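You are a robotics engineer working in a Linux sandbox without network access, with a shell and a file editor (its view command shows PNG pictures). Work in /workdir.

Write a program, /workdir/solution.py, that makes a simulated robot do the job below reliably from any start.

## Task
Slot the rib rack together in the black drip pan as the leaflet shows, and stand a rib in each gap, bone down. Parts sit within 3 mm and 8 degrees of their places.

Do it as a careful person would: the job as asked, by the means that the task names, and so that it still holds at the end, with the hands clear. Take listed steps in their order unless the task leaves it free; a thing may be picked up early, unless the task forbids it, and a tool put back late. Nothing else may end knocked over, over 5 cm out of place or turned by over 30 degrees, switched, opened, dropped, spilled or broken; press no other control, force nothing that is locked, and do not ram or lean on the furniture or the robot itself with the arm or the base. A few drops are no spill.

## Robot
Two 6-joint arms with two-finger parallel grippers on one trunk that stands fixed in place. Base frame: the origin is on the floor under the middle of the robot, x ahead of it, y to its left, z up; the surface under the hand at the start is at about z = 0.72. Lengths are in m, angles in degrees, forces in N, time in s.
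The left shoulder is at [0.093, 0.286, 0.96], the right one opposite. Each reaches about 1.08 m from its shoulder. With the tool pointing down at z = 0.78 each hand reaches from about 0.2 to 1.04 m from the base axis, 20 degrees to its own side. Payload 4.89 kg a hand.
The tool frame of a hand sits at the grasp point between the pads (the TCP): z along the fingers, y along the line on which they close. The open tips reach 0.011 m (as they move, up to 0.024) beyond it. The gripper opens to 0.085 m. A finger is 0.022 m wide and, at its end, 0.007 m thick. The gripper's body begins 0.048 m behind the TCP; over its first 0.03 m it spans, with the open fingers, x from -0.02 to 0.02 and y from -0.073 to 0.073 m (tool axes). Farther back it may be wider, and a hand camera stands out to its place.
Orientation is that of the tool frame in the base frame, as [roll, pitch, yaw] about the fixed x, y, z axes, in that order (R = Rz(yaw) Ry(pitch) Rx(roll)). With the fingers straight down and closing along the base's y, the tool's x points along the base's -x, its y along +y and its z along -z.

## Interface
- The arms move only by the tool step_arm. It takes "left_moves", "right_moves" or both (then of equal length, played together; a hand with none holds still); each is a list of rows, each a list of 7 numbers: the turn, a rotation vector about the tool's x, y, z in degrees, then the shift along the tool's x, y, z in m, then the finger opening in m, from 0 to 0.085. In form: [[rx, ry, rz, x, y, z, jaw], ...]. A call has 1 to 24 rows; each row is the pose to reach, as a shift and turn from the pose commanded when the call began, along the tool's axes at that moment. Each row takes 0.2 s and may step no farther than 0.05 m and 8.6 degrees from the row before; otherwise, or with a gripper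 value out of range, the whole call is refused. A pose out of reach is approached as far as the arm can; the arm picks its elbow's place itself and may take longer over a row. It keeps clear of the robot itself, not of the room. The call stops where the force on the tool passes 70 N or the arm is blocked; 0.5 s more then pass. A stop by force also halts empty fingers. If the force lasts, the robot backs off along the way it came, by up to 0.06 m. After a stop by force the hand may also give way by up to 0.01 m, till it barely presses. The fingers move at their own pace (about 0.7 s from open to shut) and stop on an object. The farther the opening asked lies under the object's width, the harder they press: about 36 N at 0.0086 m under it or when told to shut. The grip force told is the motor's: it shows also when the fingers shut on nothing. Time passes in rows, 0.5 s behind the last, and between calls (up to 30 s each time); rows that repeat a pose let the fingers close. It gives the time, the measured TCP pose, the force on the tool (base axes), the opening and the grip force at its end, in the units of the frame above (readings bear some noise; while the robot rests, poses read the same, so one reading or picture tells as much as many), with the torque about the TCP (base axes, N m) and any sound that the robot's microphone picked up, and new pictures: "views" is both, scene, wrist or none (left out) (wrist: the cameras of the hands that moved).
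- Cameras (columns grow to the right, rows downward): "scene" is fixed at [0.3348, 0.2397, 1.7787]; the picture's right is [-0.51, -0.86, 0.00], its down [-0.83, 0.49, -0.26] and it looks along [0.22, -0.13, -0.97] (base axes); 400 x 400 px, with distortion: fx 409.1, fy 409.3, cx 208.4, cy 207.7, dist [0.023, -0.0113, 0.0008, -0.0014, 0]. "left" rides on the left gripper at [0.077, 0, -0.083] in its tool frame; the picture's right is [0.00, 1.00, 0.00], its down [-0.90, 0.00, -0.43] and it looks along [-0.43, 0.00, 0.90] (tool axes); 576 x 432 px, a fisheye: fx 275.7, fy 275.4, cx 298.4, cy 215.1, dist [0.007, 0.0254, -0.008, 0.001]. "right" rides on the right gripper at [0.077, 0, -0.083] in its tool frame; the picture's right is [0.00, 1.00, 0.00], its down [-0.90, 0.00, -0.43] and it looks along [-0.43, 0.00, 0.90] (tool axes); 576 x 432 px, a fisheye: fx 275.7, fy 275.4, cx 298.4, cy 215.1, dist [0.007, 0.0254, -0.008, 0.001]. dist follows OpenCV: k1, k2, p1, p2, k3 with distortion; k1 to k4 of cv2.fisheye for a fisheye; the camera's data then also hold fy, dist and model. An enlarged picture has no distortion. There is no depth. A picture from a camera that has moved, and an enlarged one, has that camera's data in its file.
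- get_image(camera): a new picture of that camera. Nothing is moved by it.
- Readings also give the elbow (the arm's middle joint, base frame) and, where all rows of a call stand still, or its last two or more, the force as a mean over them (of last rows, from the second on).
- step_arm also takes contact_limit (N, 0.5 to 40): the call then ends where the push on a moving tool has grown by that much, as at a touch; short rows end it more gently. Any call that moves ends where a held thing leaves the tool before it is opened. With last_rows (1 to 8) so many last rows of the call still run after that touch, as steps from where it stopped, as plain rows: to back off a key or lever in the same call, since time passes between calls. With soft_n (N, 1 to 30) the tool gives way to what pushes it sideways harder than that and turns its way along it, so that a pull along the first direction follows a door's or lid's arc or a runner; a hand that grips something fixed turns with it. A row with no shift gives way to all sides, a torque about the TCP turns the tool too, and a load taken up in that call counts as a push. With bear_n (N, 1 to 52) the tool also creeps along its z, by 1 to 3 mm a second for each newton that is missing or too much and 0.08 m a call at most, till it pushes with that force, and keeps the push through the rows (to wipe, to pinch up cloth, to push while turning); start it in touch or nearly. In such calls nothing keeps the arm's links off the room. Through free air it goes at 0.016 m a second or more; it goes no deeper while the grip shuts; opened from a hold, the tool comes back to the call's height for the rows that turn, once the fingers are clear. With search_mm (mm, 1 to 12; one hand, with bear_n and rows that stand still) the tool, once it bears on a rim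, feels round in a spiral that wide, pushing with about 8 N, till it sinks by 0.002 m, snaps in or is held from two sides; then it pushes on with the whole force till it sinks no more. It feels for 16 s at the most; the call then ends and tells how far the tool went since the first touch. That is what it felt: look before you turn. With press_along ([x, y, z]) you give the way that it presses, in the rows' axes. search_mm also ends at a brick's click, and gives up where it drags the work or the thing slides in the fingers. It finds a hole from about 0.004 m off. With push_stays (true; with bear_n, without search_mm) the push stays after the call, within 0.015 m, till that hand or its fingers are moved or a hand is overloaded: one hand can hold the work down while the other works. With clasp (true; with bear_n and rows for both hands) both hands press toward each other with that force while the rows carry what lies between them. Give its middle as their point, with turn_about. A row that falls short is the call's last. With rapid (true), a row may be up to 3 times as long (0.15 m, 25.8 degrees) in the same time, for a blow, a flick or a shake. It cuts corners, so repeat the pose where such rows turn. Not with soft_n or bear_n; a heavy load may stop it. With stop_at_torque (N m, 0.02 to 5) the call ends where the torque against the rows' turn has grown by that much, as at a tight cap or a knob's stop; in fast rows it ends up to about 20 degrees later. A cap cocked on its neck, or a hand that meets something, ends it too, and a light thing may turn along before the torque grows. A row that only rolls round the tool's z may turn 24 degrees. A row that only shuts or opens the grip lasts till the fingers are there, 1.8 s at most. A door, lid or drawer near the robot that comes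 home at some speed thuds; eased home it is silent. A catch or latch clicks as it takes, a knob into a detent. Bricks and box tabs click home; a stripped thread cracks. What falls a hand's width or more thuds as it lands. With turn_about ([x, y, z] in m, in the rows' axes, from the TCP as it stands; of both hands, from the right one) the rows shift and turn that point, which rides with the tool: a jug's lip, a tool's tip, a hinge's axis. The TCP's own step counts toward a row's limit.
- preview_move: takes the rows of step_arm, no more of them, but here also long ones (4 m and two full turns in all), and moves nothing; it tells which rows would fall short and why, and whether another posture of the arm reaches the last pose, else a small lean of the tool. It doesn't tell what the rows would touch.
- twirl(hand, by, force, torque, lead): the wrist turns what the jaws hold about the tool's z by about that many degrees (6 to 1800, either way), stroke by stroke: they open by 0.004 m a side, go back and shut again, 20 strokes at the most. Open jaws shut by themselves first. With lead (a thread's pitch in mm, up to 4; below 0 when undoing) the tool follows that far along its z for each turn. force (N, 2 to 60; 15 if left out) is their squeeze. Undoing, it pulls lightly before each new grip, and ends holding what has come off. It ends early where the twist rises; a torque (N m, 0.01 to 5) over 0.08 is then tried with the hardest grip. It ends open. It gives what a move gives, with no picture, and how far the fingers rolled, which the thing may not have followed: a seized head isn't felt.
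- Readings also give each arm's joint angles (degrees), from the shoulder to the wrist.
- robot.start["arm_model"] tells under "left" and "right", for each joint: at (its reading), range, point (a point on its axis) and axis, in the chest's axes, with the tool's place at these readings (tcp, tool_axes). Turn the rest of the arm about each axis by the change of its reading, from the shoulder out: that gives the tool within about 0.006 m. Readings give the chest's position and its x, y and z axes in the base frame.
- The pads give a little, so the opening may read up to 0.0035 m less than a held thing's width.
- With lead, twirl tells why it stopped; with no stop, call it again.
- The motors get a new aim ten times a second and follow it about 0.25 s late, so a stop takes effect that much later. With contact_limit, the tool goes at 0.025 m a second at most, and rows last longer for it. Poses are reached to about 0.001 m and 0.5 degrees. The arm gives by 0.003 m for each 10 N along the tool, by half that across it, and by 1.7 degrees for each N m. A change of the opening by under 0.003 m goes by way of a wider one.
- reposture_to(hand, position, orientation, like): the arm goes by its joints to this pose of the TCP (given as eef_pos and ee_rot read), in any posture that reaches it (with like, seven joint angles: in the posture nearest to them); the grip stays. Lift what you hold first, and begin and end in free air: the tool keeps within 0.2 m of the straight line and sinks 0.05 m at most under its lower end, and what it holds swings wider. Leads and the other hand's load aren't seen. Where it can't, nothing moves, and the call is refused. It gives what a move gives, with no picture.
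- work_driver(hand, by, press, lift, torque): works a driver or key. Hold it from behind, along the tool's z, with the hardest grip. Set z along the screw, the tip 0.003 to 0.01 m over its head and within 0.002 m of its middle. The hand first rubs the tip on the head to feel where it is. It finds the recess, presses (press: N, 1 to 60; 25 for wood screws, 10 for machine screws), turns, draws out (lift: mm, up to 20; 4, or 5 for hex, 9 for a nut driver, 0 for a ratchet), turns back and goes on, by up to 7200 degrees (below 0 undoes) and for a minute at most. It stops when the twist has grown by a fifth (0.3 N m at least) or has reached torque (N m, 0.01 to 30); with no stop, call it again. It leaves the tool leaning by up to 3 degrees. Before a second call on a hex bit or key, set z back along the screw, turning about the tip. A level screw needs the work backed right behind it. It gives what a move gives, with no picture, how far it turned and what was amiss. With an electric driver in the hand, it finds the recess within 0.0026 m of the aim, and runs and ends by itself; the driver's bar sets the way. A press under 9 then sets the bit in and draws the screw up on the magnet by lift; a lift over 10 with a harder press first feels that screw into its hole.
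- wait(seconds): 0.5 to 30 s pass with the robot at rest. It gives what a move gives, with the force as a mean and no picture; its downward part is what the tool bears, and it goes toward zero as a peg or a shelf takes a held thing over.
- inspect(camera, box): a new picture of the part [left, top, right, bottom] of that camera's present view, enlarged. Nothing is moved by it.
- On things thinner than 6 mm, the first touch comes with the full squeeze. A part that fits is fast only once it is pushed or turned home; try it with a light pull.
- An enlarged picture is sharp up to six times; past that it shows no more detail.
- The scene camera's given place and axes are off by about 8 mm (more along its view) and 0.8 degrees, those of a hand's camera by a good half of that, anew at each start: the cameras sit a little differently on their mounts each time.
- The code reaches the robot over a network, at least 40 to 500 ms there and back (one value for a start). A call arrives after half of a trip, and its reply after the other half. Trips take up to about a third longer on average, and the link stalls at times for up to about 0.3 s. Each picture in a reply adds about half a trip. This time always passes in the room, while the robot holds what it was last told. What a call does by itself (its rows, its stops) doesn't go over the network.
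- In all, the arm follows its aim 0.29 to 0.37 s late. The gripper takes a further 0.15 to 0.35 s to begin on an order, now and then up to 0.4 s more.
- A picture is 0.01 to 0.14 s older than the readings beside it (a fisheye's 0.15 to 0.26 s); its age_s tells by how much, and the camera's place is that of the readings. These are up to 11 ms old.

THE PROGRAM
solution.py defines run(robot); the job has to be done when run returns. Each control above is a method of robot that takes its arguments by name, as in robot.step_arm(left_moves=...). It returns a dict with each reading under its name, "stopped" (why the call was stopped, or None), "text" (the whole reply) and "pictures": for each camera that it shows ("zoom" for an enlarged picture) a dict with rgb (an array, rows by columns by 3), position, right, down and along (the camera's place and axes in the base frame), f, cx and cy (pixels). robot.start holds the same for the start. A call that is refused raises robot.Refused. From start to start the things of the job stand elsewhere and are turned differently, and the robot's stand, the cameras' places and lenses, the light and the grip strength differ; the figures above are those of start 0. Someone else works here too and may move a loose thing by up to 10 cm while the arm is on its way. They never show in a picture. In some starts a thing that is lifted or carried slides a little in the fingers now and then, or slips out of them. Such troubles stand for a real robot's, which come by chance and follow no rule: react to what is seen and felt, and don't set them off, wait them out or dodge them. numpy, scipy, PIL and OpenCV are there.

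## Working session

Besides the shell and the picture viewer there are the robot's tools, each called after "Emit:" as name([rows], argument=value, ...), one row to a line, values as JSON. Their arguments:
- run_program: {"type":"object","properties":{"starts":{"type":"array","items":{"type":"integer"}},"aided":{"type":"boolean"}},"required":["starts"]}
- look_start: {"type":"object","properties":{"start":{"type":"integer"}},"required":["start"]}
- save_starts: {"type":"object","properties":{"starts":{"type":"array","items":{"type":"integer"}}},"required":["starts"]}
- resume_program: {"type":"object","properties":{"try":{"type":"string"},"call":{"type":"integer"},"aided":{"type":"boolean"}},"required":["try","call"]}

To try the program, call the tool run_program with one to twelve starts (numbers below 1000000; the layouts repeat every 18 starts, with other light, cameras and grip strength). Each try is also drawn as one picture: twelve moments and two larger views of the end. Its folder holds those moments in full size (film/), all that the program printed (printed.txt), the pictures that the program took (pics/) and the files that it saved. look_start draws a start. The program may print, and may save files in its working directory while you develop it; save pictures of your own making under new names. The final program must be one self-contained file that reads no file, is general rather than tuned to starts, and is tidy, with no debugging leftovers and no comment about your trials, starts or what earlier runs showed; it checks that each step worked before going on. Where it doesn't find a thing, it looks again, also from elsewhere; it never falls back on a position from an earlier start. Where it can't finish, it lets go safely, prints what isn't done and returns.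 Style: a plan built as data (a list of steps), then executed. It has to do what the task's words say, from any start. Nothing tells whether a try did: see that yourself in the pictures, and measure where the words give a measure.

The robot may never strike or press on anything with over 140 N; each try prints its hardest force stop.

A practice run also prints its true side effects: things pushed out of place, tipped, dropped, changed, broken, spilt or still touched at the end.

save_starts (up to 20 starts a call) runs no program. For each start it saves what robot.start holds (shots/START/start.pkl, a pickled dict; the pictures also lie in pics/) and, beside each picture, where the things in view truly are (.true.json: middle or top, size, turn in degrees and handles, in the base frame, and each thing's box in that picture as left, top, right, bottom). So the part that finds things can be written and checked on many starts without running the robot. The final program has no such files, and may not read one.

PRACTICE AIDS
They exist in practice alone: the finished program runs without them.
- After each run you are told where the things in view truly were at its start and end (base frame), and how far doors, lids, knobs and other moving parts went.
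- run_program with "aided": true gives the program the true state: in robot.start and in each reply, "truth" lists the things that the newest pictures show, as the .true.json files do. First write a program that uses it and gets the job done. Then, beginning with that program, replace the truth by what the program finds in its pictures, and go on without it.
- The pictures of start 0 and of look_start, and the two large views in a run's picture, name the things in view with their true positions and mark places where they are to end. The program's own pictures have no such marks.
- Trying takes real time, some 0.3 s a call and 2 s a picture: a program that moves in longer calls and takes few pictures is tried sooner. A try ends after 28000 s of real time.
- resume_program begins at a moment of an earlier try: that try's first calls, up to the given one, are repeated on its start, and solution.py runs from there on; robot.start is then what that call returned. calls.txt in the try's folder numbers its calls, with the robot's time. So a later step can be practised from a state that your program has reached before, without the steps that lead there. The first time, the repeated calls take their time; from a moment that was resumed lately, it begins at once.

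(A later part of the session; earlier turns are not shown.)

Emit:
run_program(starts=[1,2,3,4,12,9], aided=true)

```text
start 1: the program ran to its end; ended at 281 s after 152 calls; force stops 0; side effects: none; picture: runs/010_start1/film.png
truly, at the start (base frame, m): long slotted rail middle [0.758, 0.204, 0.746], turned 8.0 degrees; long slotted rail middle [0.754, 0.239, 0.746], turned 8.0 degrees; divider plate middle [0.674, 0.264, 0.76], turned 8.0 degrees; divider plate middle [0.825, 0.284, 0.76], turned 8.0 degrees; divider plate middle [0.669, 0.298, 0.76], turned 8.0 degrees; divider plate middle [0.82, 0.318, 0.76], turned 8.0 degrees; divider plate middle [0.665, 0.333, 0.76], turned 8.0 degrees; rubbed beef rib middle [0.594, -0.134, 0.746], turned -112.0 degrees; rubbed beef rib middle [0.684, -0.3, 0.75], turned -93.0 degrees; rubbed beef rib middle [0.754, -0.3, 0.75], turned -89.0 degrees; rubbed beef rib middle [0.951, -0.247, 0.746], turned 82.0 degrees; grooved plate stand middle [0.749, 0.274, 0.73], turned -82.0 degrees; white rib tray middle [0.719, -0.3, 0.727], turned -90.0 degrees; black drip pan middle [0.76, -0.007, 0.732], turned -90.0 degrees; glaze cup middle [0.68, -0.446, 0.735], turned -90.0 degrees
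truly, at the end (base frame, m): long slotted rail middle [0.795, -0.006, 0.742], turned -90.0 degrees; long slotted rail middle [0.725, -0.006, 0.742], turned -90.0 degrees; divider plate middle [0.759, 0.104, 0.762], turned 0.0 degrees; divider plate middle [0.76, 0.049, 0.762], turned 0.0 degrees; divider plate middle [0.759, -0.006, 0.762], turned 0.0 degrees; divider plate middle [0.759, -0.062, 0.762], turned 0.0 degrees; divider plate middle [0.759, -0.116, 0.762], turned 0.0 degrees; rubbed beef rib middle [0.76, 0.076, 0.786], turned 180.0 degrees; rubbed beef rib middle [0.76, 0.024, 0.786], turned -179.0 degrees; rubbed beef rib middle [0.76, -0.033, 0.786], turned 0.0 degrees; rubbed beef rib middle [0.762, -0.088, 0.786], turned 0.0 degrees; black drip pan middle [0.76, -0.007, 0.732], turned -90.0 degrees; white rib tray middle [0.719, -0.3, 0.727], turned -90.0 degrees; rib rack leaflet middle [1.073, 0.116, 0.853], turned -84.0 degrees
truly, parts that move: brown takeaway box lid flap turns from 90 (shut) to 0 (open) degrees: 0 at the start, 0 to 0 on the way, 0 at the end; brown takeaway box left lid wing turns from 90 (shut) to 0 (open) degrees: 0 at the start, 0 to 0 on the way, 0 at the end
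76, -0.007, 0.732] -90.0 stand [0.749, 0.274, 0.73] -82.0
97.1 divider plate [0.669, 0.298, 0.76] ('right', 15, 0, 0)
   grip 0.0031 20.4 [-0.3, 0.6, -0.2] [0.07, -0.06, -0.08]
   put [-0.5  0.5 -0.1] [0.2, 0.3, -0.7] [0.02, 0.02, 0.03] False
   now [0.76, -0.006, 0.762] 0.0 0 [0.73, 0.794] pan [0.76, -0.007, 0.732] -90.0 stand [0.749, 0.274, 0.73] -82.0
119.6 slide [0.82, 0.319, 0.76]
   down (np.float64(0.037595196880491386), np.float64(0.7763236655465308)) None
  MOVED 136.7 divider plate [0.82, 0.319, 0.76] 8.0 -> [0.642, 0.295, 0.76] 7.0 0 [0.728, 0.792]
   pushed None [0.4, 1.1, 0.1]
138.9 divider plate [0.642, 0.295, 0.76] ('left', 15, 0, 0)
   grip 0.0028 20.5 [0.9, 3.0, 0.0] [0.15, 0.01, 0.09]
   put [0.4 0.2 0.3] [0.0, 0.1, -1.6] [0.05, -0.01, -0.06] False
   now [0.76, -0.062, 0.762] 0.0 0 [0.73, 0.794] pan [0.76, -0.007, 0.732] -90.0 stand [0.749, 0.274, 0.73] -82.0
163.7 divider plate [0.665, 0.333, 0.76] ('left', 30, 0, 0)
   grip 0.0026 20.3 [-0.1, 0.1, 0.5] [0.0, -0.01, -0.01]
   put [-0.3  0.6 -0.5] [1.1, -0.3, 1.6] [0.03, 0.01, 0.02] False
   now [0.759, -0.117, 0.762] 0.0 0 [0.73, 0.794] pan [0.76, -0.007, 0.732] -90.0 stand [0.749, 0.274, 0.73] -82.0
192.0 rubbed beef rib [0.594, -0.134, 0.746] ('right', 0, 0, 0)
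   grip 0.0381 24.6 [0.4, -0.2, 0.0] [-0.01, -0.01, -0.01]
   put [-1.7  0.4  1.3] [0.3, 1.6, 3.0] [-0.02, -0.1, -0.03] False
   now [0.76, 0.076, 0.786] 180.0 0 [0.76, 0.812] pan [0.76, -0.007, 0.732] -90.0 stand [0.749, 0.274, 0.73] -82.0
213.7 rubbed beef rib [0.684, -0.3, 0.75] ('right', 0, 0, 0)
   grip 0.0379 24.5 [0.3, 0.0, 1.1] [-0.04, -0.03, 0.0]
   put [-0.4 -0.3  0.3] [-0.8, -0.1, 0.8] [0.01, -0.03, -0.03] False
   now [0.76, 0.02, 0.786] -180.0 0 [0.76, 0.812] pan [0.76, -0.007, 0.732] -90.0 stand [0.749, 0.274, 0.73] -82.0
236.7 rubbed beef rib [0.754, -0.3, 0.75] ('right', 0, 0, 0)
   grip 0.0383 24.4 [0.0, 0.0, 1.0] [0.01, -0.05, -0.03]
   put [ 0.1  0.9 -0.2] [-0.9, -0.1, 0.9] [-0.05, -0.09, 0.0] False
  MOVED 257.3 rubbed beef rib [0.76, 0.02, 0.786] -180.0 -> [0.76, 0.024, 0.786] -179.0 0 [0.76, 0.812]
   now [0.76, -0.033, 0.786] 0.0 0 [0.76, 0.812] pan [0.76, -0.007, 0.732] -90.0 stand [0.749, 0.274, 0.73] -82.0
258.6 rubbed beef rib [0.951, -0.247, 0.746] ('right', 15, 0, 0)
   grip 0.038 24.7 [-0.2, 0.3, 0.3] [0.0, -0.03, -0.01]
   put [1.  0.8 0.2] [-0.1, -0.4, -1.3] [0.01, 0.01, 0.01] False
   now [0.762, -0.088, 0.786] 0.0 0 [0.76, 0.812] pan [0.76, -0.007, 0.732] -90.0 stand [0.749, 0.274, 0.73] -82.0

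start 2: the program ran to its end; ended at 339 s after 164 calls; force stops 0; side effects: none; picture: runs/010_start2/film.png
truly, at the start (base frame, m): long slotted rail middle [0.775, 0.209, 0.746], turned 6.0 degrees; long slotted rail middle [0.772, 0.244, 0.746], turned 6.0 degrees; divider plate middle [0.692, 0.271, 0.76], turned 6.0 degrees; divider plate middle [0.844, 0.287, 0.76], turned 6.0 degrees; divider plate middle [0.689, 0.306, 0.76], turned 6.0 degrees; divider plate middle [0.84, 0.321, 0.76], turned 6.0 degrees; divider plate middle [0.685, 0.341, 0.76], turned 6.0 degrees; rubbed beef rib middle [0.569, -0.327, 0.746], turned -85.0 degrees; rubbed beef rib middle [0.727, -0.294, 0.75], turned -96.0 degrees; rubbed beef rib middle [0.946, -0.226, 0.746], turned -90.0 degrees; rubbed beef rib middle [0.867, -0.302, 0.75], turned -95.0 degrees; white rib tray middle [0.762, -0.296, 0.727], turned -93.0 degrees; glaze cup middle [0.68, -0.446, 0.735], turned -90.0 degrees; black drip pan middle [0.76, -0.007, 0.732], turned -90.0 degrees; slaw cup middle [0.8, -0.446, 0.735], turned -90.0 degrees; grooved plate stand middle [0.768, 0.279, 0.73], turned -84.0 degrees
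truly, at the end (base frame, m): long slotted rail middle [0.795, -0.007, 0.742], turned -90.0 degrees; long slotted rail middle [0.725, -0.007, 0.742], turned -90.0 degrees; divider plate middle [0.764, 0.104, 0.776], turned 0.0 degrees; divider plate middle [0.76, 0.047, 0.762], turned 0.0 degrees; divider plate middle [0.76, -0.007, 0.762], turned 0.0 degrees; divider plate middle [0.76, -0.062, 0.762], turned 0.0 degrees; divider plate middle [0.759, -0.117, 0.762], turned 0.0 degrees; rubbed beef rib middle [0.759, 0.077, 0.786], turned 1.0 degrees; rubbed beef rib middle [0.762, 0.021, 0.786], turned 180.0 degrees; rubbed beef rib middle [0.756, -0.033, 0.786], turned 0.0 degrees; rubbed beef rib middle [0.76, -0.091, 0.786], turned -180.0 degrees; black drip pan middle [0.76, -0.007, 0.732], turned -90.0 degrees; white rib tray middle [0.762, -0.296, 0.727], turned -93.0 degrees; rib rack leaflet middle [1.121, -0.005, 0.853], turned -88.0 degrees
truly, parts that move: brown takeaway box lid flap turns from 90 (shut) to 0 (open) degrees: 0 at the start, 0 to 0 on the way, 0 at the end; brown takeaway box left lid wing turns from 90 (shut) to 0 (open) degrees: 0 at the start, 0 to 0 on the way, 0 at the end
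9.6 slide [0.84, 0.322, 0.76]
   down (np.float64(0.03805241779950873), np.float64(0.791828249909398)) None
  MOVED 175.4 divider plate [0.84, 0.322, 0.76] 6.0 -> [0.663, 0.305, 0.76] 6.0 0 [0.728, 0.792]
   pushed None [2.4, 0.1, 0.2]
183.1 divider plate [0.663, 0.305, 0.76] ('right', 15, 0, 0)
   grip 0.0028 26.2 [-0.3, -0.1, 0.2] [0.05, 0.0, 0.01]
   put [ 0.9 -0.3  0.7] [-0.6, 0.5, 5.1] [-0.04, 0.07, 0.02] False
   now [0.76, -0.062, 0.762] 0.0 0 [0.73, 0.794] pan [0.76, -0.007, 0.732] -90.0 stand [0.768, 0.28, 0.73] -84.0
209.9 divider plate [0.685, 0.341, 0.76] ('left', 30, 0, 0)
   grip 0.003 26.4 [0.2, -0.8, -0.1] [-0.01, 0.0, -0.05]
   put [-0.1 -0.2  1. ] [2.6, -1.6, 2.3] [-0.1, -0.01, -0.01] False
   now [0.759, -0.117, 0.762] 0.0 0 [0.73, 0.794] pan [0.76, -0.007, 0.732] -90.0 stand [0.768, 0.28, 0.73] -84.0
243.4 rubbed beef rib [0.569, -0.327, 0.746] ('right', 0, 0, 0)
   grip 0.0381 30.8 [1.5, 0.6, 0.6] [-0.01, 0.0, 0.02]
   put [-0.6  0.1  8. ] [-0.4, 0.0, -0.9] [0.04, 0.0, 0.02] True
  MOVED 266.0 rubbed beef rib [np.float64(0.7594985466479625), np.float64(0.0758914793234302), np.float64(0.7921951935173792)] 0.0 -> [0.759, 0.075, 0.786] 0.0 0 [0.76, 0.812]
   now [0.759, 0.075, 0.786] 0.0 0 [0.76, 0.812] pan [0.76, -0.007, 0.732] -90.0 stand [0.768, 0.28, 0.73] -84.0
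267.4 rubbed beef rib [0.727, -0.294, 0.75] ('right', 0, 0, 0)
   grip 0.0381 30.6 [0.7, 1.4, 0.2] [0.01, -0.06, -0.01]
   put [-0.2  0.5 -1.2] [0.0, -0.3, -2.5] [-0.02, 0.02, 0.0] False
   now [0.762, 0.021, 0.786] 180.0 0 [0.76, 0.812] pan [0.76, -0.007, 0.732] -90.0 stand [0.768, 0.28, 0.73] -84.0
290.3 rubbed beef rib [0.946, -0.226, 0.746] ('right', 0, 0, 0)
   grip 0.038 31.4 [0.2, -0.7, 0.9] [-0.04, 0.01, -0.02]
   put [-2.8 -1.7  1.2] [-0.7, -0.4, 3.2] [-0.06, -0.07, -0.02] False
   now [0.756, -0.036, 0.786] 1.0 0 [0.76, 0.812] pan [0.76, -0.007, 0.732] -90.0 stand [0.768, 0.28, 0.73] -84.0
313.9 rubbed beef rib [0.867, -0.302, 0.75] ('right', 0, 0, 0)
   grip 0.0379 30.9 [1.7, 1.1, 0.7] [0.02, -0.05, 0.0]
   put [ 0.1 -0.8  1.1] [0.0, 0.3, -2.7] [-0.02, 0.02, 0.02] False
  MOVED 336.0 rubbed beef rib [0.756, -0.036, 0.786] 1.0 -> [0.756, -0.033, 0.786] 0.0 0 [0.76, 0.812]
  MOVED 336.0 rubbed beef rib [np.float64(0.7602872482888221), np.float64(-0.08954585595378214), np.float64(0.7881017299692817)] -180.0 -> [0.76, -0.091, 0.786] -180.0 0 [0.76, 0.812]
   now [0.76, -0.091, 0.786] -180.0 0 [0.76, 0.812] pan [0.76, -0.007, 0.732] -90.0 stand [0.768, 0.28, 0.73] -84.0

start 3: the program ran to its end; ended at 268 s after 146 calls; force stops 0; side effects: none; picture: runs/010_start3/film.png
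truly, at the start (base frame, m): long slotted rail middle [0.804, 0.147, 0.746], turned 3.0 degrees; long slotted rail middle [0.802, 0.182, 0.746], turned 3.0 degrees; divider plate middle [0.724, 0.213, 0.76], turned 3.0 degrees; divider plate middle [0.876, 0.221, 0.76], turned 3.0 degrees; divider plate middle [0.722, 0.248, 0.76], turned 3.0 degrees; divider plate middle [0.874, 0.256, 0.76], turned 3.0 degrees; divider plate middle [0.72, 0.283, 0.76], turned 3.0 degrees; rubbed beef rib middle [0.616, -0.351, 0.75], turned -87.0 degrees; rubbed beef rib middle [0.686, -0.35, 0.75], turned -92.0 degrees; rubbed beef rib middle [0.756, -0.349, 0.75], turned -88.0 degrees; rubbed beef rib middle [0.826, -0.348, 0.75], turned -91.0 degrees; white rib tray middle [0.721, -0.35, 0.727], turned -89.0 degrees; glaze cup middle [0.68, -0.496, 0.735], turned -90.0 degrees; slaw cup middle [0.8, -0.496, 0.735], turned -90.0 degrees; black drip pan middle [0.76, -0.057, 0.732], turned -90.0 degrees; brown takeaway box lid flap middle [0.74, -0.593, 0.721], turned to 0.0 degrees (shut 90.0, open 0.0)
truly, at the end (base frame, m): long slotted rail middle [0.795, -0.057, 0.742], turned -90.0 degrees; long slotted rail middle [0.725, -0.058, 0.742], turned -90.0 degrees; divider plate middle [0.759, 0.053, 0.762], turned 0.0 degrees; divider plate middle [0.759, -0.003, 0.762], turned 0.0 degrees; divider plate middle [0.759, -0.058, 0.762], turned 0.0 degrees; divider plate middle [0.873, 0.259, 0.76], turned 3.0 degrees; divider plate middle [0.76, -0.168, 0.762], turned 0.0 degrees; rubbed beef rib middle [0.761, 0.027, 0.786], turned 0.0 degrees; rubbed beef rib middle [0.76, -0.029, 0.786], turned 180.0 degrees; rubbed beef rib middle [0.761, -0.083, 0.786], turned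 0.0 degrees; rubbed beef rib middle [0.76, -0.14, 0.786], turned 180.0 degrees; black drip pan middle [0.76, -0.057, 0.732], turned -90.0 degrees; white rib tray middle [0.721, -0.35, 0.727], turned -89.0 degrees
truly, parts that move: brown takeaway box lid flap turns from 90 (shut) to 0 (open) degrees: 0 at the start, 0 to 0 on the way, 0 at the end; brown takeaway box left lid wing turns from 90 (shut) to 0 (open) degrees: 0 at the start, 0 to 0 on the way, 0 at the end
 as much as was asked; the commanded pose now lies on the row's line, as far along as the tool got [-0.7, 0.1, 1.1]
134.1 slide [0.873, 0.259, 0.76]
  !! 135.4 left hand out of reach, approached as far as the arm can: row 2 (row 2: joint 3 at its end (1 is at the shoulder); short by 0.007 m and 0.0 degrees)
  !! 136.3 left hand out of reach, approached as far as the arm can: row 1 (row 1: joint 3 at its end (1 is at the shoulder); short by 0.011 m and 0.0 degrees)
  !! 138.7 left hand out of reach, approached as far as the arm can: row 8 (row 8: joint 3 at its end (1 is at the shoulder); short by 0.006 m and 0.0 degrees)
   down (np.float64(0.05022881422389429), np.float64(0.8363975321746832)) None
   pushed stopped in row 4 (left hand): the force on the tool changed by as much as was asked; the commanded pose now lies on the row's line, as far along as the tool got [-0.8, -1.8, 3.3]
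151.0 divider plate [0.72, 0.283, 0.76] ('right', 30, 0, 0)
   grip 0.0026 24.3 [0.7, -1.0, -0.7] [-0.04, 0.04, -0.06]
   put [-0.9 -1.2  2.5] [-0.2, 1.3, 0.6] [0.02, -0.03, -0.01] True
   now [0.76, -0.168, 0.762] 0.0 0 [0.73, 0.794] pan [0.76, -0.057, 0.732] -90.0 stand [0.8, 0.218, 0.73] -87.0
178.2 rubbed beef rib [0.616, -0.351, 0.75] ('right', 0, 0, 0)
   grip 0.038 28.6 [-0.5, -0.1, 0.1] [-0.01, 0.01, 0.01]
   put [0.6 0.7 0.9] [0.1, -0.9, -2.9] [-0.03, 0.01, 0.0] False
   now [0.761, 0.026, 0.786] 0.0 0 [0.76, 0.812] pan [0.76, -0.057, 0.732] -90.0 stand [0.8, 0.218, 0.73] -87.0
200.4 rubbed beef rib [0.686, -0.35, 0.75] ('right', 0, 0, 0)
   grip 0.0381 29.1 [0.5, -0.4, 2.3] [-0.03, -0.03, 0.0]
   put [-0.3 -0.1  1.2] [-0.2, 0.5, -1.3] [0.01, -0.01, -0.01] True
   now [0.76, -0.029, 0.786] 180.0 0 [0.76, 0.812] pan [0.76, -0.057, 0.732] -90.0 stand [0.8, 0.218, 0.73] -87.0
223.2 rubbed beef rib [0.756, -0.349, 0.75] ('right', 0, 0, 0)
  MOVED 230.6 rubbed beef rib [0.756, -0.349, 0.75] -88.0 -> [0.752, -0.349, 0.75] -88.0 0 [0.724, 0.776]
   grip 0.0378 28.7 [1.1, -1.4, 1.1] [0.05, -0.02, 0.01]
   put [-0.1  1.3  0.2] [-0.3, -0.7, -1.3] [-0.03, -0.01, -0.04] False
   now [0.761, -0.083, 0.786] 0.0 0 [0.76, 0.812] pan [0.76, -0.057, 0.732] -90.0 stand [0.8, 0.218, 0.73] -87.0
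245.0 rubbed beef rib [0.826, -0.348, 0.75] ('right', 0, 0, 0)
   grip 0.0382 29.0 [-0.4, -0.2, 0.2] [0.01, 0.05, 0.0]
   put [ 0.  -0.5  1.2] [-0.1, 0.3, -2.1] [0.02, 0.01, 0.0] False
   now [0.76, -0.14, 0.786] 180.0 0 [0.76, 0.812] pan [0.76, -0.057, 0.732] -90.0 stand [0.8, 0.218, 0.73] -87.0

start 4: the program ran to its end; ended at 284 s after 145 calls; force stops 0; side effects: none; picture: runs/010_start4/film.png
truly, at the start (base frame, m): long slotted rail middle [0.711, 0.153, 0.746], turned -3.0 degrees; long slotted rail middle [0.713, 0.188, 0.746], turned -3.0 degrees; divider plate middle [0.639, 0.227, 0.76], turned -3.0 degrees; divider plate middle [0.791, 0.218, 0.76], turned -3.0 degrees; divider plate middle [0.641, 0.262, 0.76], turned -3.0 degrees; divider plate middle [0.793, 0.253, 0.76], turned -3.0 degrees; divider plate middle [0.643, 0.297, 0.76], turned -3.0 degrees; rubbed beef rib middle [0.605, -0.036, 0.746], turned 85.0 degrees; rubbed beef rib middle [0.951, -0.276, 0.746], turned 131.0 degrees; rubbed beef rib middle [0.783, -0.352, 0.75], turned -87.0 degrees; rubbed beef rib middle [0.853, -0.35, 0.75], turned -90.0 degrees; white rib tray middle [0.748, -0.353, 0.727], turned -88.0 degrees; glaze cup middle [0.68, -0.496, 0.735], turned -90.0 degrees; slaw cup middle [0.8, -0.496, 0.735], turned -90.0 degrees; grooved plate stand middle [0.715, 0.223, 0.73], turned -93.0 degrees; black drip pan middle [0.76, -0.057, 0.732], turned -90.0 degrees
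truly, at the end (base frame, m): long slotted rail middle [0.795, -0.057, 0.742], turned -90.0 degrees; long slotted rail middle [0.725, -0.057, 0.742], turned -90.0 degrees; divider plate middle [0.76, 0.054, 0.762], turned 0.0 degrees; divider plate middle [0.76, -0.001, 0.762], turned 0.0 degrees; divider plate middle [0.76, -0.057, 0.762], turned 0.0 degrees; divider plate middle [0.76, -0.112, 0.762], turned 0.0 degrees; divider plate middle [0.761, -0.167, 0.762], turned 0.0 degrees; rubbed beef rib middle [0.76, 0.025, 0.786], turned 0.0 degrees; rubbed beef rib middle [0.762, -0.029, 0.786], turned -180.0 degrees; rubbed beef rib middle [0.758, -0.081, 0.786], turned 1.0 degrees; rubbed beef rib middle [0.76, -0.139, 0.786], turned 0.0 degrees; black drip pan middle [0.76, -0.057, 0.732], turned -90.0 degrees; white rib tray middle [0.748, -0.353, 0.727], turned -88.0 degrees; rib rack leaflet middle [1.129, -0.057, 0.853], turned -90.0 degrees
truly, parts that move: brown takeaway box left lid wing turns from 90 (shut) to 0 (open) degrees: 0 at the start, 0 to 0 on the way, 0 at the end; brown takeaway box lid flap turns from 90 (shut) to 0 (open) degrees: 0 at the start, 0 to 0 on the way, 0 at the end
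, 0)
   grip 0.0027 24.1 [-0.2, -0.1, 0.2] [0.05, 0.04, -0.01]
   put [-1.2  0.   0.6] [0.6, -0.3, -0.8] [-0.04, 0.03, -0.01] False
  MOVED 126.1 divider plate [np.float64(0.7593177346967374), np.float64(-0.05647028455736188), np.float64(0.7643990473381046)] 0.0 -> [0.76, -0.057, 0.762] 0.0 0 [0.73, 0.794]
   now [0.76, -0.057, 0.762] 0.0 0 [0.73, 0.794] pan [0.76, -0.057, 0.732] -90.0 stand [0.715, 0.223, 0.73] -93.0
127.6 divider plate [0.793, 0.253, 0.76] ('right', 40, 0, 0)
   grip 0.0025 23.5 [0.0, -0.9, -0.8] [-0.01, -0.02, 0.03]
   put [ 0.7 -0.3  0.7] [0.9, 2.2, -0.5] [0.08, -0.05, 0.01] False
   now [0.76, -0.112, 0.762] 0.0 0 [0.73, 0.794] pan [0.76, -0.057, 0.732] -90.0 stand [0.715, 0.223, 0.73] -93.0
153.4 divider plate [0.643, 0.297, 0.76] ('left', 15, 0, 0)
   grip 0.0026 23.8 [0.2, -0.6, 1.0] [-0.04, 0.04, -0.03]
  !! 168.8 left hand out of reach, approached as far as the arm can: row 11 (row 11: joint 3 at its end (1 is at the shoulder); short by 0.025 m and 0.0 degrees)
   put [-0.5  0.   1.7] [-1.4, 1.0, 1.4] [0.01, 0.06, -0.03] False
   now [0.761, -0.167, 0.762] 0.0 0 [0.73, 0.794] pan [0.76, -0.057, 0.732] -90.0 stand [0.715, 0.223, 0.73] -93.0
186.2 rubbed beef rib [0.605, -0.036, 0.746] ('right', 0, 0, 0)
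   grip 0.038 27.4 [0.3, 0.1, 0.1] [-0.01, -0.01, -0.02]
   put [ 0.2 -0.5  0.7] [-0.1, 0.1, 1.8] [0.02, 0.01, -0.01] False
   now [0.76, 0.025, 0.786] 0.0 0 [0.76, 0.812] pan [0.76, -0.057, 0.732] -90.0 stand [0.715, 0.223, 0.73] -93.0
211.2 rubbed beef rib [0.951, -0.276, 0.746] ('right', 0, 0, 0)
   grip 0.0379 27.6 [0.1, -0.1, -0.5] [0.01, -0.04, -0.03]
   put [-0.1  0.4 -0.3] [-1.0, -0.4, -1.4] [0.06, 0.04, -0.03] False
   now [0.762, -0.029, 0.786] -180.0 0 [0.76, 0.812] pan [0.76, -0.057, 0.732] -90.0 stand [0.715, 0.223, 0.73] -93.0
233.5 rubbed beef rib [0.783, -0.352, 0.75] ('right', 0, 0, 0)
   grip 0.0377 27.8 [-0.1, 0.4, 0.8] [-0.03, -0.03, 0.03]
   put [-0.8 -0.9  0. ] [0.8, -0.2, -1.7] [-0.02, -0.01, 0.02] False
   now [0.758, -0.085, 0.786] 0.0 0 [0.76, 0.812] pan [0.76, -0.057, 0.732] -90.0 stand [0.715, 0.223, 0.73] -93.0
257.7 rubbed beef rib [0.853, -0.35, 0.75] ('right', 0, 0, 0)
   grip 0.0378 27.8 [0.2, -0.9, -0.6] [0.03, 0.04, 0.03]
   put [1.1 0.8 0.1] [0.5, -0.3, 1.2] [0.0, -0.09, 0.01] False
  MOVED 280.6 rubbed beef rib [0.758, -0.085, 0.786] 0.0 -> [0.758, -0.081, 0.786] 1.0 0 [0.76, 0.812]
   now [0.76, -0.139, 0.786] 0.0 0 [0.76, 0.812] pan [0.76, -0.057, 0.732] -90.0 stand [0.715, 0.223, 0.73] -93.0

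start 12: the program ran to its end; ended at 309 s after 152 calls; force stops 0; side effects: none; picture: runs/010_start12/film.png
truly, at the start (base frame, m): long slotted rail middle [0.812, 0.207, 0.746], turned -2.0 degrees; long slotted rail middle [0.813, 0.242, 0.746], turned -2.0 degrees; divider plate middle [0.738, 0.279, 0.76], turned -2.0 degrees; divider plate middle [0.89, 0.274, 0.76], turned -2.0 degrees; divider plate middle [0.739, 0.314, 0.76], turned -2.0 degrees; divider plate middle [0.891, 0.309, 0.76], turned -2.0 degrees; divider plate middle [0.74, 0.349, 0.76], turned -2.0 degrees; rubbed beef rib middle [0.645, -0.292, 0.75], turned -88.0 degrees; rubbed beef rib middle [0.73, -0.286, 0.75], turned 99.0 degrees; rubbed beef rib middle [0.943, -0.175, 0.746], turned -2.0 degrees; rubbed beef rib middle [0.855, -0.292, 0.75], turned -92.0 degrees; grooved plate stand middle [0.814, 0.277, 0.73], turned -92.0 degrees; white rib tray middle [0.75, -0.292, 0.727], turned -90.0 degrees; black drip pan middle [0.76, -0.007, 0.732], turned -90.0 degrees; glaze cup middle [0.68, -0.446, 0.735], turned -90.0 degrees
truly, at the end (base frame, m): long slotted rail middle [0.795, -0.007, 0.742], turned -90.0 degrees; long slotted rail middle [0.725, -0.007, 0.742], turned -90.0 degrees; divider plate middle [0.76, 0.103, 0.762], turned 0.0 degrees; divider plate middle [0.89, 0.276, 0.76], turned -2.0 degrees; divider plate middle [0.76, -0.007, 0.762], turned 0.0 degrees; divider plate middle [0.891, 0.311, 0.76], turned -2.0 degrees; divider plate middle [0.761, -0.117, 0.762], turned 0.0 degrees; rubbed beef rib middle [0.758, 0.076, 0.786], turned 0.0 degrees; rubbed beef rib middle [0.761, 0.021, 0.786], turned 180.0 degrees; rubbed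 beef rib middle [0.759, -0.032, 0.786], turned 0.0 degrees; rubbed beef rib middle [0.759, -0.089, 0.786], turned 180.0 degrees; black drip pan middle [0.76, -0.007, 0.732], turned -90.0 degrees; white rib tray middle [0.75, -0.292, 0.727], turned -90.0 degrees; rib rack leaflet middle [1.084, 0.086, 0.853], turned -91.0 degrees
truly, parts that move: brown takeaway box lid flap turns from 90 (shut) to 0 (open) degrees: 0 at the start, 0 to 0 on the way, 0 at the end; brown takeaway box left lid wing turns from 90 (shut) to 0 (open) degrees: 0 at the start, 0 to 0 on the way, 0 at the end
; the commanded pose now lies on the row's line, as far along as the tool got [-1.4, -1.0, 3.2]
167.8 slide [0.891, 0.311, 0.76]
  !! 169.4 left hand out of reach, approached as far as the arm can: row 3 (row 3: joint 3 at its end (1 is at the shoulder); short by 0.031 m and 0.0 degrees)
  !! 170.7 left hand out of reach, approached as far as the arm can: row 2 (row 2: joint 3 at its end (1 is at the shoulder); short by 0.032 m and 0.0 degrees)
  !! 173.6 left hand out of reach, approached as far as the arm can: row 10 (row 10: joint 3 at its end (1 is at the shoulder); short by 0.006 m and 0.0 degrees)
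   down (np.float64(0.05923781115722081), np.float64(0.8300865403700677)) None
   pushed stopped in row 3 (left hand): the force on the tool changed by as much as was asked; the commanded pose now lies on the row's line, as far along as the tool got [-0.7, -1.6, 3.0]
180.6 divider plate [0.74, 0.349, 0.76] ('left', 40, -0.015, 0)
   grip 0.0025 30.7 [-0.3, -0.4, -0.1] [0.0, 0.01, 0.04]
   put [-0.1  0.1  0.1] [0.9, -0.3, 2.5] [0.0, -0.02, 0.0] False
   now [0.761, -0.117, 0.762] 0.0 0 [0.73, 0.794] pan [0.76, -0.007, 0.732] -90.0 stand [0.814, 0.276, 0.73] -92.0
217.2 rubbed beef rib [0.645, -0.292, 0.75] ('right', 0, 0, 0)
   grip 0.0376 34.5 [1.4, -1.2, -0.5] [0.01, -0.03, 0.01]
   put [-0.8  0.2  0.2] [-0.7, -1.8, 2.2] [-0.06, -0.11, -0.01] False
   now [0.758, 0.076, 0.786] 0.0 0 [0.76, 0.812] pan [0.76, -0.007, 0.732] -90.0 stand [0.814, 0.276, 0.73] -92.0
240.3 rubbed beef rib [0.73, -0.286, 0.75] ('right', 0, 0, 0)
   grip 0.038 34.3 [-0.7, -0.1, -0.1] [0.01, 0.03, 0.03]
   put [ 0.8 -1.6 -0.2] [-0.6, -0.5, 0.8] [0.02, 0.11, 0.04] False
   now [0.761, 0.019, 0.786] -180.0 0 [0.76, 0.812] pan [0.76, -0.007, 0.732] -90.0 stand [0.814, 0.276, 0.73] -92.0
263.3 rubbed beef rib [0.943, -0.175, 0.746] ('right', 15, 0, 0)
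   grip 0.038 34.4 [1.3, 0.8, -0.9] [-0.03, 0.03, 0.0]
   put [-0.6 -0.5  0.9] [-0.2, 0.4, -0.4] [-0.06, -0.09, 0.02] False
   now [0.759, -0.035, 0.786] 0.0 0 [0.76, 0.812] pan [0.76, -0.007, 0.732] -90.0 stand [0.814, 0.276, 0.73] -92.0
284.0 rubbed beef rib [0.855, -0.292, 0.75] ('right', 0, 0, 0)
   grip 0.0379 34.4 [0.7, -0.3, 1.0] [-0.06, 0.04, -0.03]
   put [-1.4  0.5 -0.3] [0.2, -0.5, 1.6] [-0.06, 0.0, -0.01] False
  MOVED 306.2 rubbed beef rib [0.759, -0.035, 0.786] 0.0 -> [0.759, -0.032, 0.786] 0.0 0 [0.76, 0.812]
   now [0.759, -0.089, 0.786] 180.0 0 [0.76, 0.812] pan [0.76, -0.007, 0.732] -90.0 stand [0.814, 0.276, 0.73] -92.0

start 9: the program ran to its end; ended at 311 s after 143 calls; force stops 0; side effects: none; picture: runs/010_start9/film.png
truly, at the start (base frame, m): long slotted rail middle [0.722, -0.011, 0.746], turned 2.0 degrees; long slotted rail middle [0.721, 0.024, 0.746], turned 2.0 degrees; divider plate middle [0.643, 0.055, 0.76], turned 2.0 degrees; divider plate middle [0.795, 0.062, 0.76], turned 2.0 degrees; divider plate middle [0.642, 0.09, 0.76], turned 2.0 degrees; divider plate middle [0.794, 0.097, 0.76], turned 2.0 degrees; divider plate middle [0.64, 0.125, 0.76], turned 2.0 degrees; rubbed beef rib middle [0.626, -0.498, 0.75], turned -87.0 degrees; rubbed beef rib middle [0.589, -0.25, 0.746], turned -76.0 degrees; rubbed beef rib middle [0.721, -0.477, 0.75], turned -72.0 degrees; rubbed beef rib middle [0.946, -0.381, 0.746], turned 96.0 degrees; grooved plate stand middle [0.719, 0.059, 0.73], turned -88.0 degrees; white rib tray middle [0.731, -0.497, 0.727], turned -89.0 degrees; black drip pan middle [0.76, -0.207, 0.732], turned -90.0 degrees; glaze cup middle [0.68, -0.646, 0.735], turned -90.0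 degrees; slaw cup middle [0.8, -0.646, 0.735], turned -90.0 degrees
truly, at the end (base frame, m): long slotted rail middle [0.795, -0.207, 0.742], turned -90.0 degrees; long slotted rail middle [0.725, -0.207, 0.742], turned -90.0 degrees; divider plate middle [0.76, -0.097, 0.762], turned 0.0 degrees; divider plate middle [0.76, -0.153, 0.762], turned 0.0 degrees; divider plate middle [0.76, -0.207, 0.762], turned 0.0 degrees; divider plate middle [0.76, -0.262, 0.762], turned 0.0 degrees; divider plate middle [0.761, -0.318, 0.762], turned 0.0 degrees; rubbed beef rib middle [0.76, -0.123, 0.786], turned 0.0 degrees; rubbed beef rib middle [0.759, -0.18, 0.786], turned 1.0 degrees; rubbed beef rib middle [0.761, -0.233, 0.786], turned 0.0 degrees; rubbed beef rib middle [0.761, -0.289, 0.786], turned -180.0 degrees; black drip pan middle [0.76, -0.207, 0.732], turned -90.0 degrees; white rib tray middle [0.731, -0.497, 0.727], turned -89.0 degrees; rib rack leaflet middle [1.1, -0.214, 0.853], turned -86.0 degrees
truly, parts that move: brown takeaway box lid flap turns from 90 (shut) to 0 (open) degrees: 0 at the start, 0 to 0 on the way, 0 at the end
0 [0.73, 0.794] pan [0.76, -0.207, 0.732] -90.0 stand [0.719, 0.059, 0.73] -88.0
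121.4 divider plate [0.642, 0.09, 0.76] ('right', 0, 0, 0)
   grip 0.0029 30.4 [-0.1, 0.5, -0.5] [0.02, 0.01, 0.07]
  SLID 135.6 divider plate [ 0.7 -0.2 37. ] [ 0.6 -0.5 33.2] 0 0.0 w 0.0029
   put [ 0.6 -0.5 -0.4] [0.1, 0.1, -1.3] [-0.04, 0.04, 0.0] False
   now [0.76, -0.208, 0.762] 0.0 0 [0.73, 0.794] pan [0.76, -0.207, 0.732] -90.0 stand [0.719, 0.059, 0.73] -88.0
146.1 divider plate [0.794, 0.097, 0.76] ('right', 0, 0, 0)
   grip 0.0029 30.7 [-0.1, 1.1, 1.3] [0.03, 0.01, 0.05]
   put [ 0.8  0.2 12.1] [-1.0, -0.2, -0.4] [-0.06, 0.06, 0.0] True
  MOVED 168.6 divider plate [np.float64(0.7615060465998609), np.float64(-0.2623147921315838), np.float64(0.7730980502363071)] 0.0 -> [0.76, -0.262, 0.762] 0.0 0 [0.73, 0.794]
   now [0.76, -0.262, 0.762] 0.0 0 [0.73, 0.794] pan [0.76, -0.207, 0.732] -90.0 stand [0.719, 0.059, 0.73] -88.0
170.6 divider plate [0.64, 0.125, 0.76] ('right', 0, 0, 0)
   grip 0.0027 30.5 [0.0, 1.0, 0.6] [0.04, -0.02, 0.04]
  SLID 186.8 divider plate [-2.3  0.1 38.6] [-1.6 -0.4 33.4] 1 0.0 w 0.0027
   put [-0.6 -0.3 -0.4] [-0.6, 0.3, 1.2] [-0.04, -0.03, -0.01] False
   now [0.761, -0.318, 0.762] 0.0 0 [0.73, 0.794] pan [0.76, -0.207, 0.732] -90.0 stand [0.719, 0.059, 0.73] -88.0
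201.4 rubbed beef rib [0.626, -0.498, 0.75] ('right', 0, 0, 0)
   grip 0.0379 35.1 [0.7, 0.9, 0.6] [0.0, 0.02, -0.01]
   put [-0.4  1.1 -0.4] [-0.1, -0.1, 1.9] [0.01, 0.01, -0.01] False
   now [0.76, -0.123, 0.786] 0.0 0 [0.76, 0.812] pan [0.76, -0.207, 0.732] -90.0 stand [0.719, 0.059, 0.73] -88.0
229.2 rubbed beef rib [0.589, -0.25, 0.746] ('right', 0, 0, 0)
   grip 0.038 34.8 [0.3, 0.7, 0.9] [-0.12, -0.04, 0.02]
   put [-1.  -0.1 -2.3] [-0.2, -0.7, 0.0] [0.03, -0.04, 0.0] False
   now [0.759, -0.18, 0.786] 1.0 0 [0.76, 0.812] pan [0.76, -0.207, 0.732] -90.0 stand [0.719, 0.059, 0.73] -88.0
255.6 rubbed beef rib [0.721, -0.477, 0.75] ('right', 0, 0, 0)
   grip 0.038 34.9 [0.1, 0.4, -0.9] [0.0, -0.01, 0.01]
   put [1.  1.2 0.5] [0.0, -0.7, -2.9] [-0.03, 0.02, 0.0] False
   now [0.761, -0.233, 0.786] 0.0 0 [0.76, 0.812] pan [0.76, -0.207, 0.732] -90.0 stand [0.719, 0.059, 0.73] -88.0
282.0 rubbed beef rib [0.946, -0.381, 0.746] ('right', 0, 0, 0)
   grip 0.038 34.8 [-0.7, 0.6, 0.6] [0.06, -0.03, -0.04]
   put [0.6 0.4 1.2] [-0.2, -0.7, 1.4] [0.07, 0.03, 0.01] False
   now [0.761, -0.289, 0.786] -180.0 0 [0.76, 0.812] pan [0.76, -0.207, 0.732] -90.0 stand [0.719, 0.059, 0.73] -88.0
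```

```bash
cd /workdir; ls runs
```

```text
002_start1
003_start0
004_start0
005_start9
006_start9
007_start12
008_start0
009_start0
010_start1
010_start12
010_start2
010_start3
010_start4
010_start9
```

```bash
cd /workdir; cat > dev/ev.py <<'E'
import sys,glob,re
for d in sorted(glob.glob(f'runs/{sys.argv[1]}_*')):
    print('==',d)
    for l in open(d+'/printed.txt'):
        l=re.sub(r'np.float64\((-?[\d.]{1,6})[\de-]*\)',r'\1',l.rstrip())
        if any(k in l for k in ('SLID','LOST','LATE','leant','STOP','sound','no way')) or ('MOVED' in l and (lambda m: abs(m[0][0]-m[1][0])+abs(m[0][1]-m[1][1])>0.006)([eval(x) for x in re.findall(r'\[.*?\]',l)[:2]]) and 'divider' not in l): print(l[:170])
E
python3 dev/ev.py 010; sed 's/np.float64//g' runs/010_start2/printed.txt | head -24 | cut -c1-200
```

```text
== runs/010_start1
  SLID 27.3 long slotted rail [ 0.8 -0.1 25.3] [ 1.  -0.3 25. ] 4 -90.0 w 0.0028
== runs/010_start12
  SLID 28.7 long slotted rail [-1.1 -0.5 22.9] [-1.8 -0.5 23.1] 4 -90.0 w 0.0029
  SLID 51.2 long slotted rail [ 2.4  0.4 23.3] [ 1.6 -0.3 23.8] 3 -90.0 w 0.0027
== runs/010_start2
  SLID 49.8 long slotted rail [-0.3  0.1 24.6] [-0.4 -0.2 24.7] 4 -90.0 w 0.0028
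== runs/010_start3
  SLID 47.3 long slotted rail [-1.2  0.1 25.9] [-1.   0.2 26.1] 4 -90.0 w 0.0028
== runs/010_start4
  SLID 27.8 long slotted rail [ 0.5  0.5 25.2] [ 0.9 -0.4 25.2] 4 -90.0 w 0.0029
== runs/010_start9
  SLID 56.3 long slotted rail [ 0.3 -0.2 27.4] [ 0.8 -0.4 24.2] 0 2.0 w 0.0027
  SLID 67.9 long slotted rail [ 0.7  0.3 26.9] [ 0.3 -0.2 27.4] 2 -90.0 w 0.0027
  SLID 135.6 divider plate [ 0.7 -0.2 37. ] [ 0.6 -0.5 33.2] 0 0.0 w 0.0029
  SLID 186.8 divider plate [-2.3  0.1 38.6] [-1.6 -0.4 33.4] 1 0.0 w 0.0027
10.1 long slotted rail [0.775, 0.209, 0.746] ('left', 0, 0, -90)
   grip 0.0034 26.5 [-0.4, -3.5, 0.0] [-0.1, 0.0, -0.1]
   put [-0.6  0.6  1.7] [1.7, 2.6, 3.3] [-0.13, -0.04, 0.03] False
   now [0.795, -0.008, 0.742] -90.0 0 [0.724, 0.76] pan [0.76, -0.007, 0.732] -90.0 stand [0.768, 0.279, 0.73] -84.0
30.8 long slotted rail [0.772, 0.244, 0.746] ('left', 0, 0, -90)
   grip 0.0028 26.8 [0.7, -2.4, 0.0] [-0.06, 0.02, -0.06]
  SLID 49.8 long slotted rail [-0.3  0.1 24.6] [-0.4 -0.2 24.7] 4 -90.0 w 0.0028
   put [-0.1 -0.5  9.6] [1.0, 0.4, -2.9] [-0.02, 0.0, 0.02] True
  MOVED 51.9 long slotted rail [(0.725), (-0.008), (0.751)] -90.0 -> [0.725, -0.007, 0.742] -90.0 0 [0.724, 0.76]
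   now [0.725, -0.007, 0.742] -90.0 0 [0.724, 0.76] pan [0.76, -0.007, 0.732] -90.0 stand [0.768, 0.279, 0.73] -84.0
56.9 divider plate [0.692, 0.271, 0.76] ('right', 15, 0, 0)
   grip 0.0028 26.7 [-0.4, -2.4, 0.9] [-0.1, -0.08, 0.04]
   put [ 1.  -1.1 15. ] [0.6, 1.1, -1.9] [0.08, -0.02, 0.04] True
   now [0.764, 0.102, 0.776] 0.0 0 [0.744, 0.808] pan [0.76, -0.007, 0.732] -90.0 stand [0.768, 0.28, 0.73] -84.0
82.4 slide [0.843, 0.287, 0.76]
   down ((0.06989369472007188), (0.8040868271239124)) None
  MOVED 100.1 divider plate [0.843, 0.287, 0.76] 6.0 -> [0.666, 0.27, 0.76] 6.0 0 [0.728, 0.792]
   pushed None [0.7, -0.6, -0.3]
107.7 divider plate [0.666, 0.27, 0.76] ('right', 15, 0, 0)
   grip 0.0028 26.6 [1.5, -1.0, -0.5] [-0.02, 0.0, -0.02]
   put [-0.9 -0.6  2.7] [0.7, 0.5, 0.6] [0.01, 0.04, 0.0] True
   now [0.76, 0.047, 0.762] 0.0 0 [0.73, 0.794] pan [0.76, -0.007, 0.732] -90.0 stand [0.768, 0.28, 0.73] -84.0
136.0 divider plate [0.689, 0.307, 0.76] ('left', 30, 0, 0)
   grip 0.003 26.1 [0.2, -2.0, -0.7] [-0.09, -0.13, -0.08]
```

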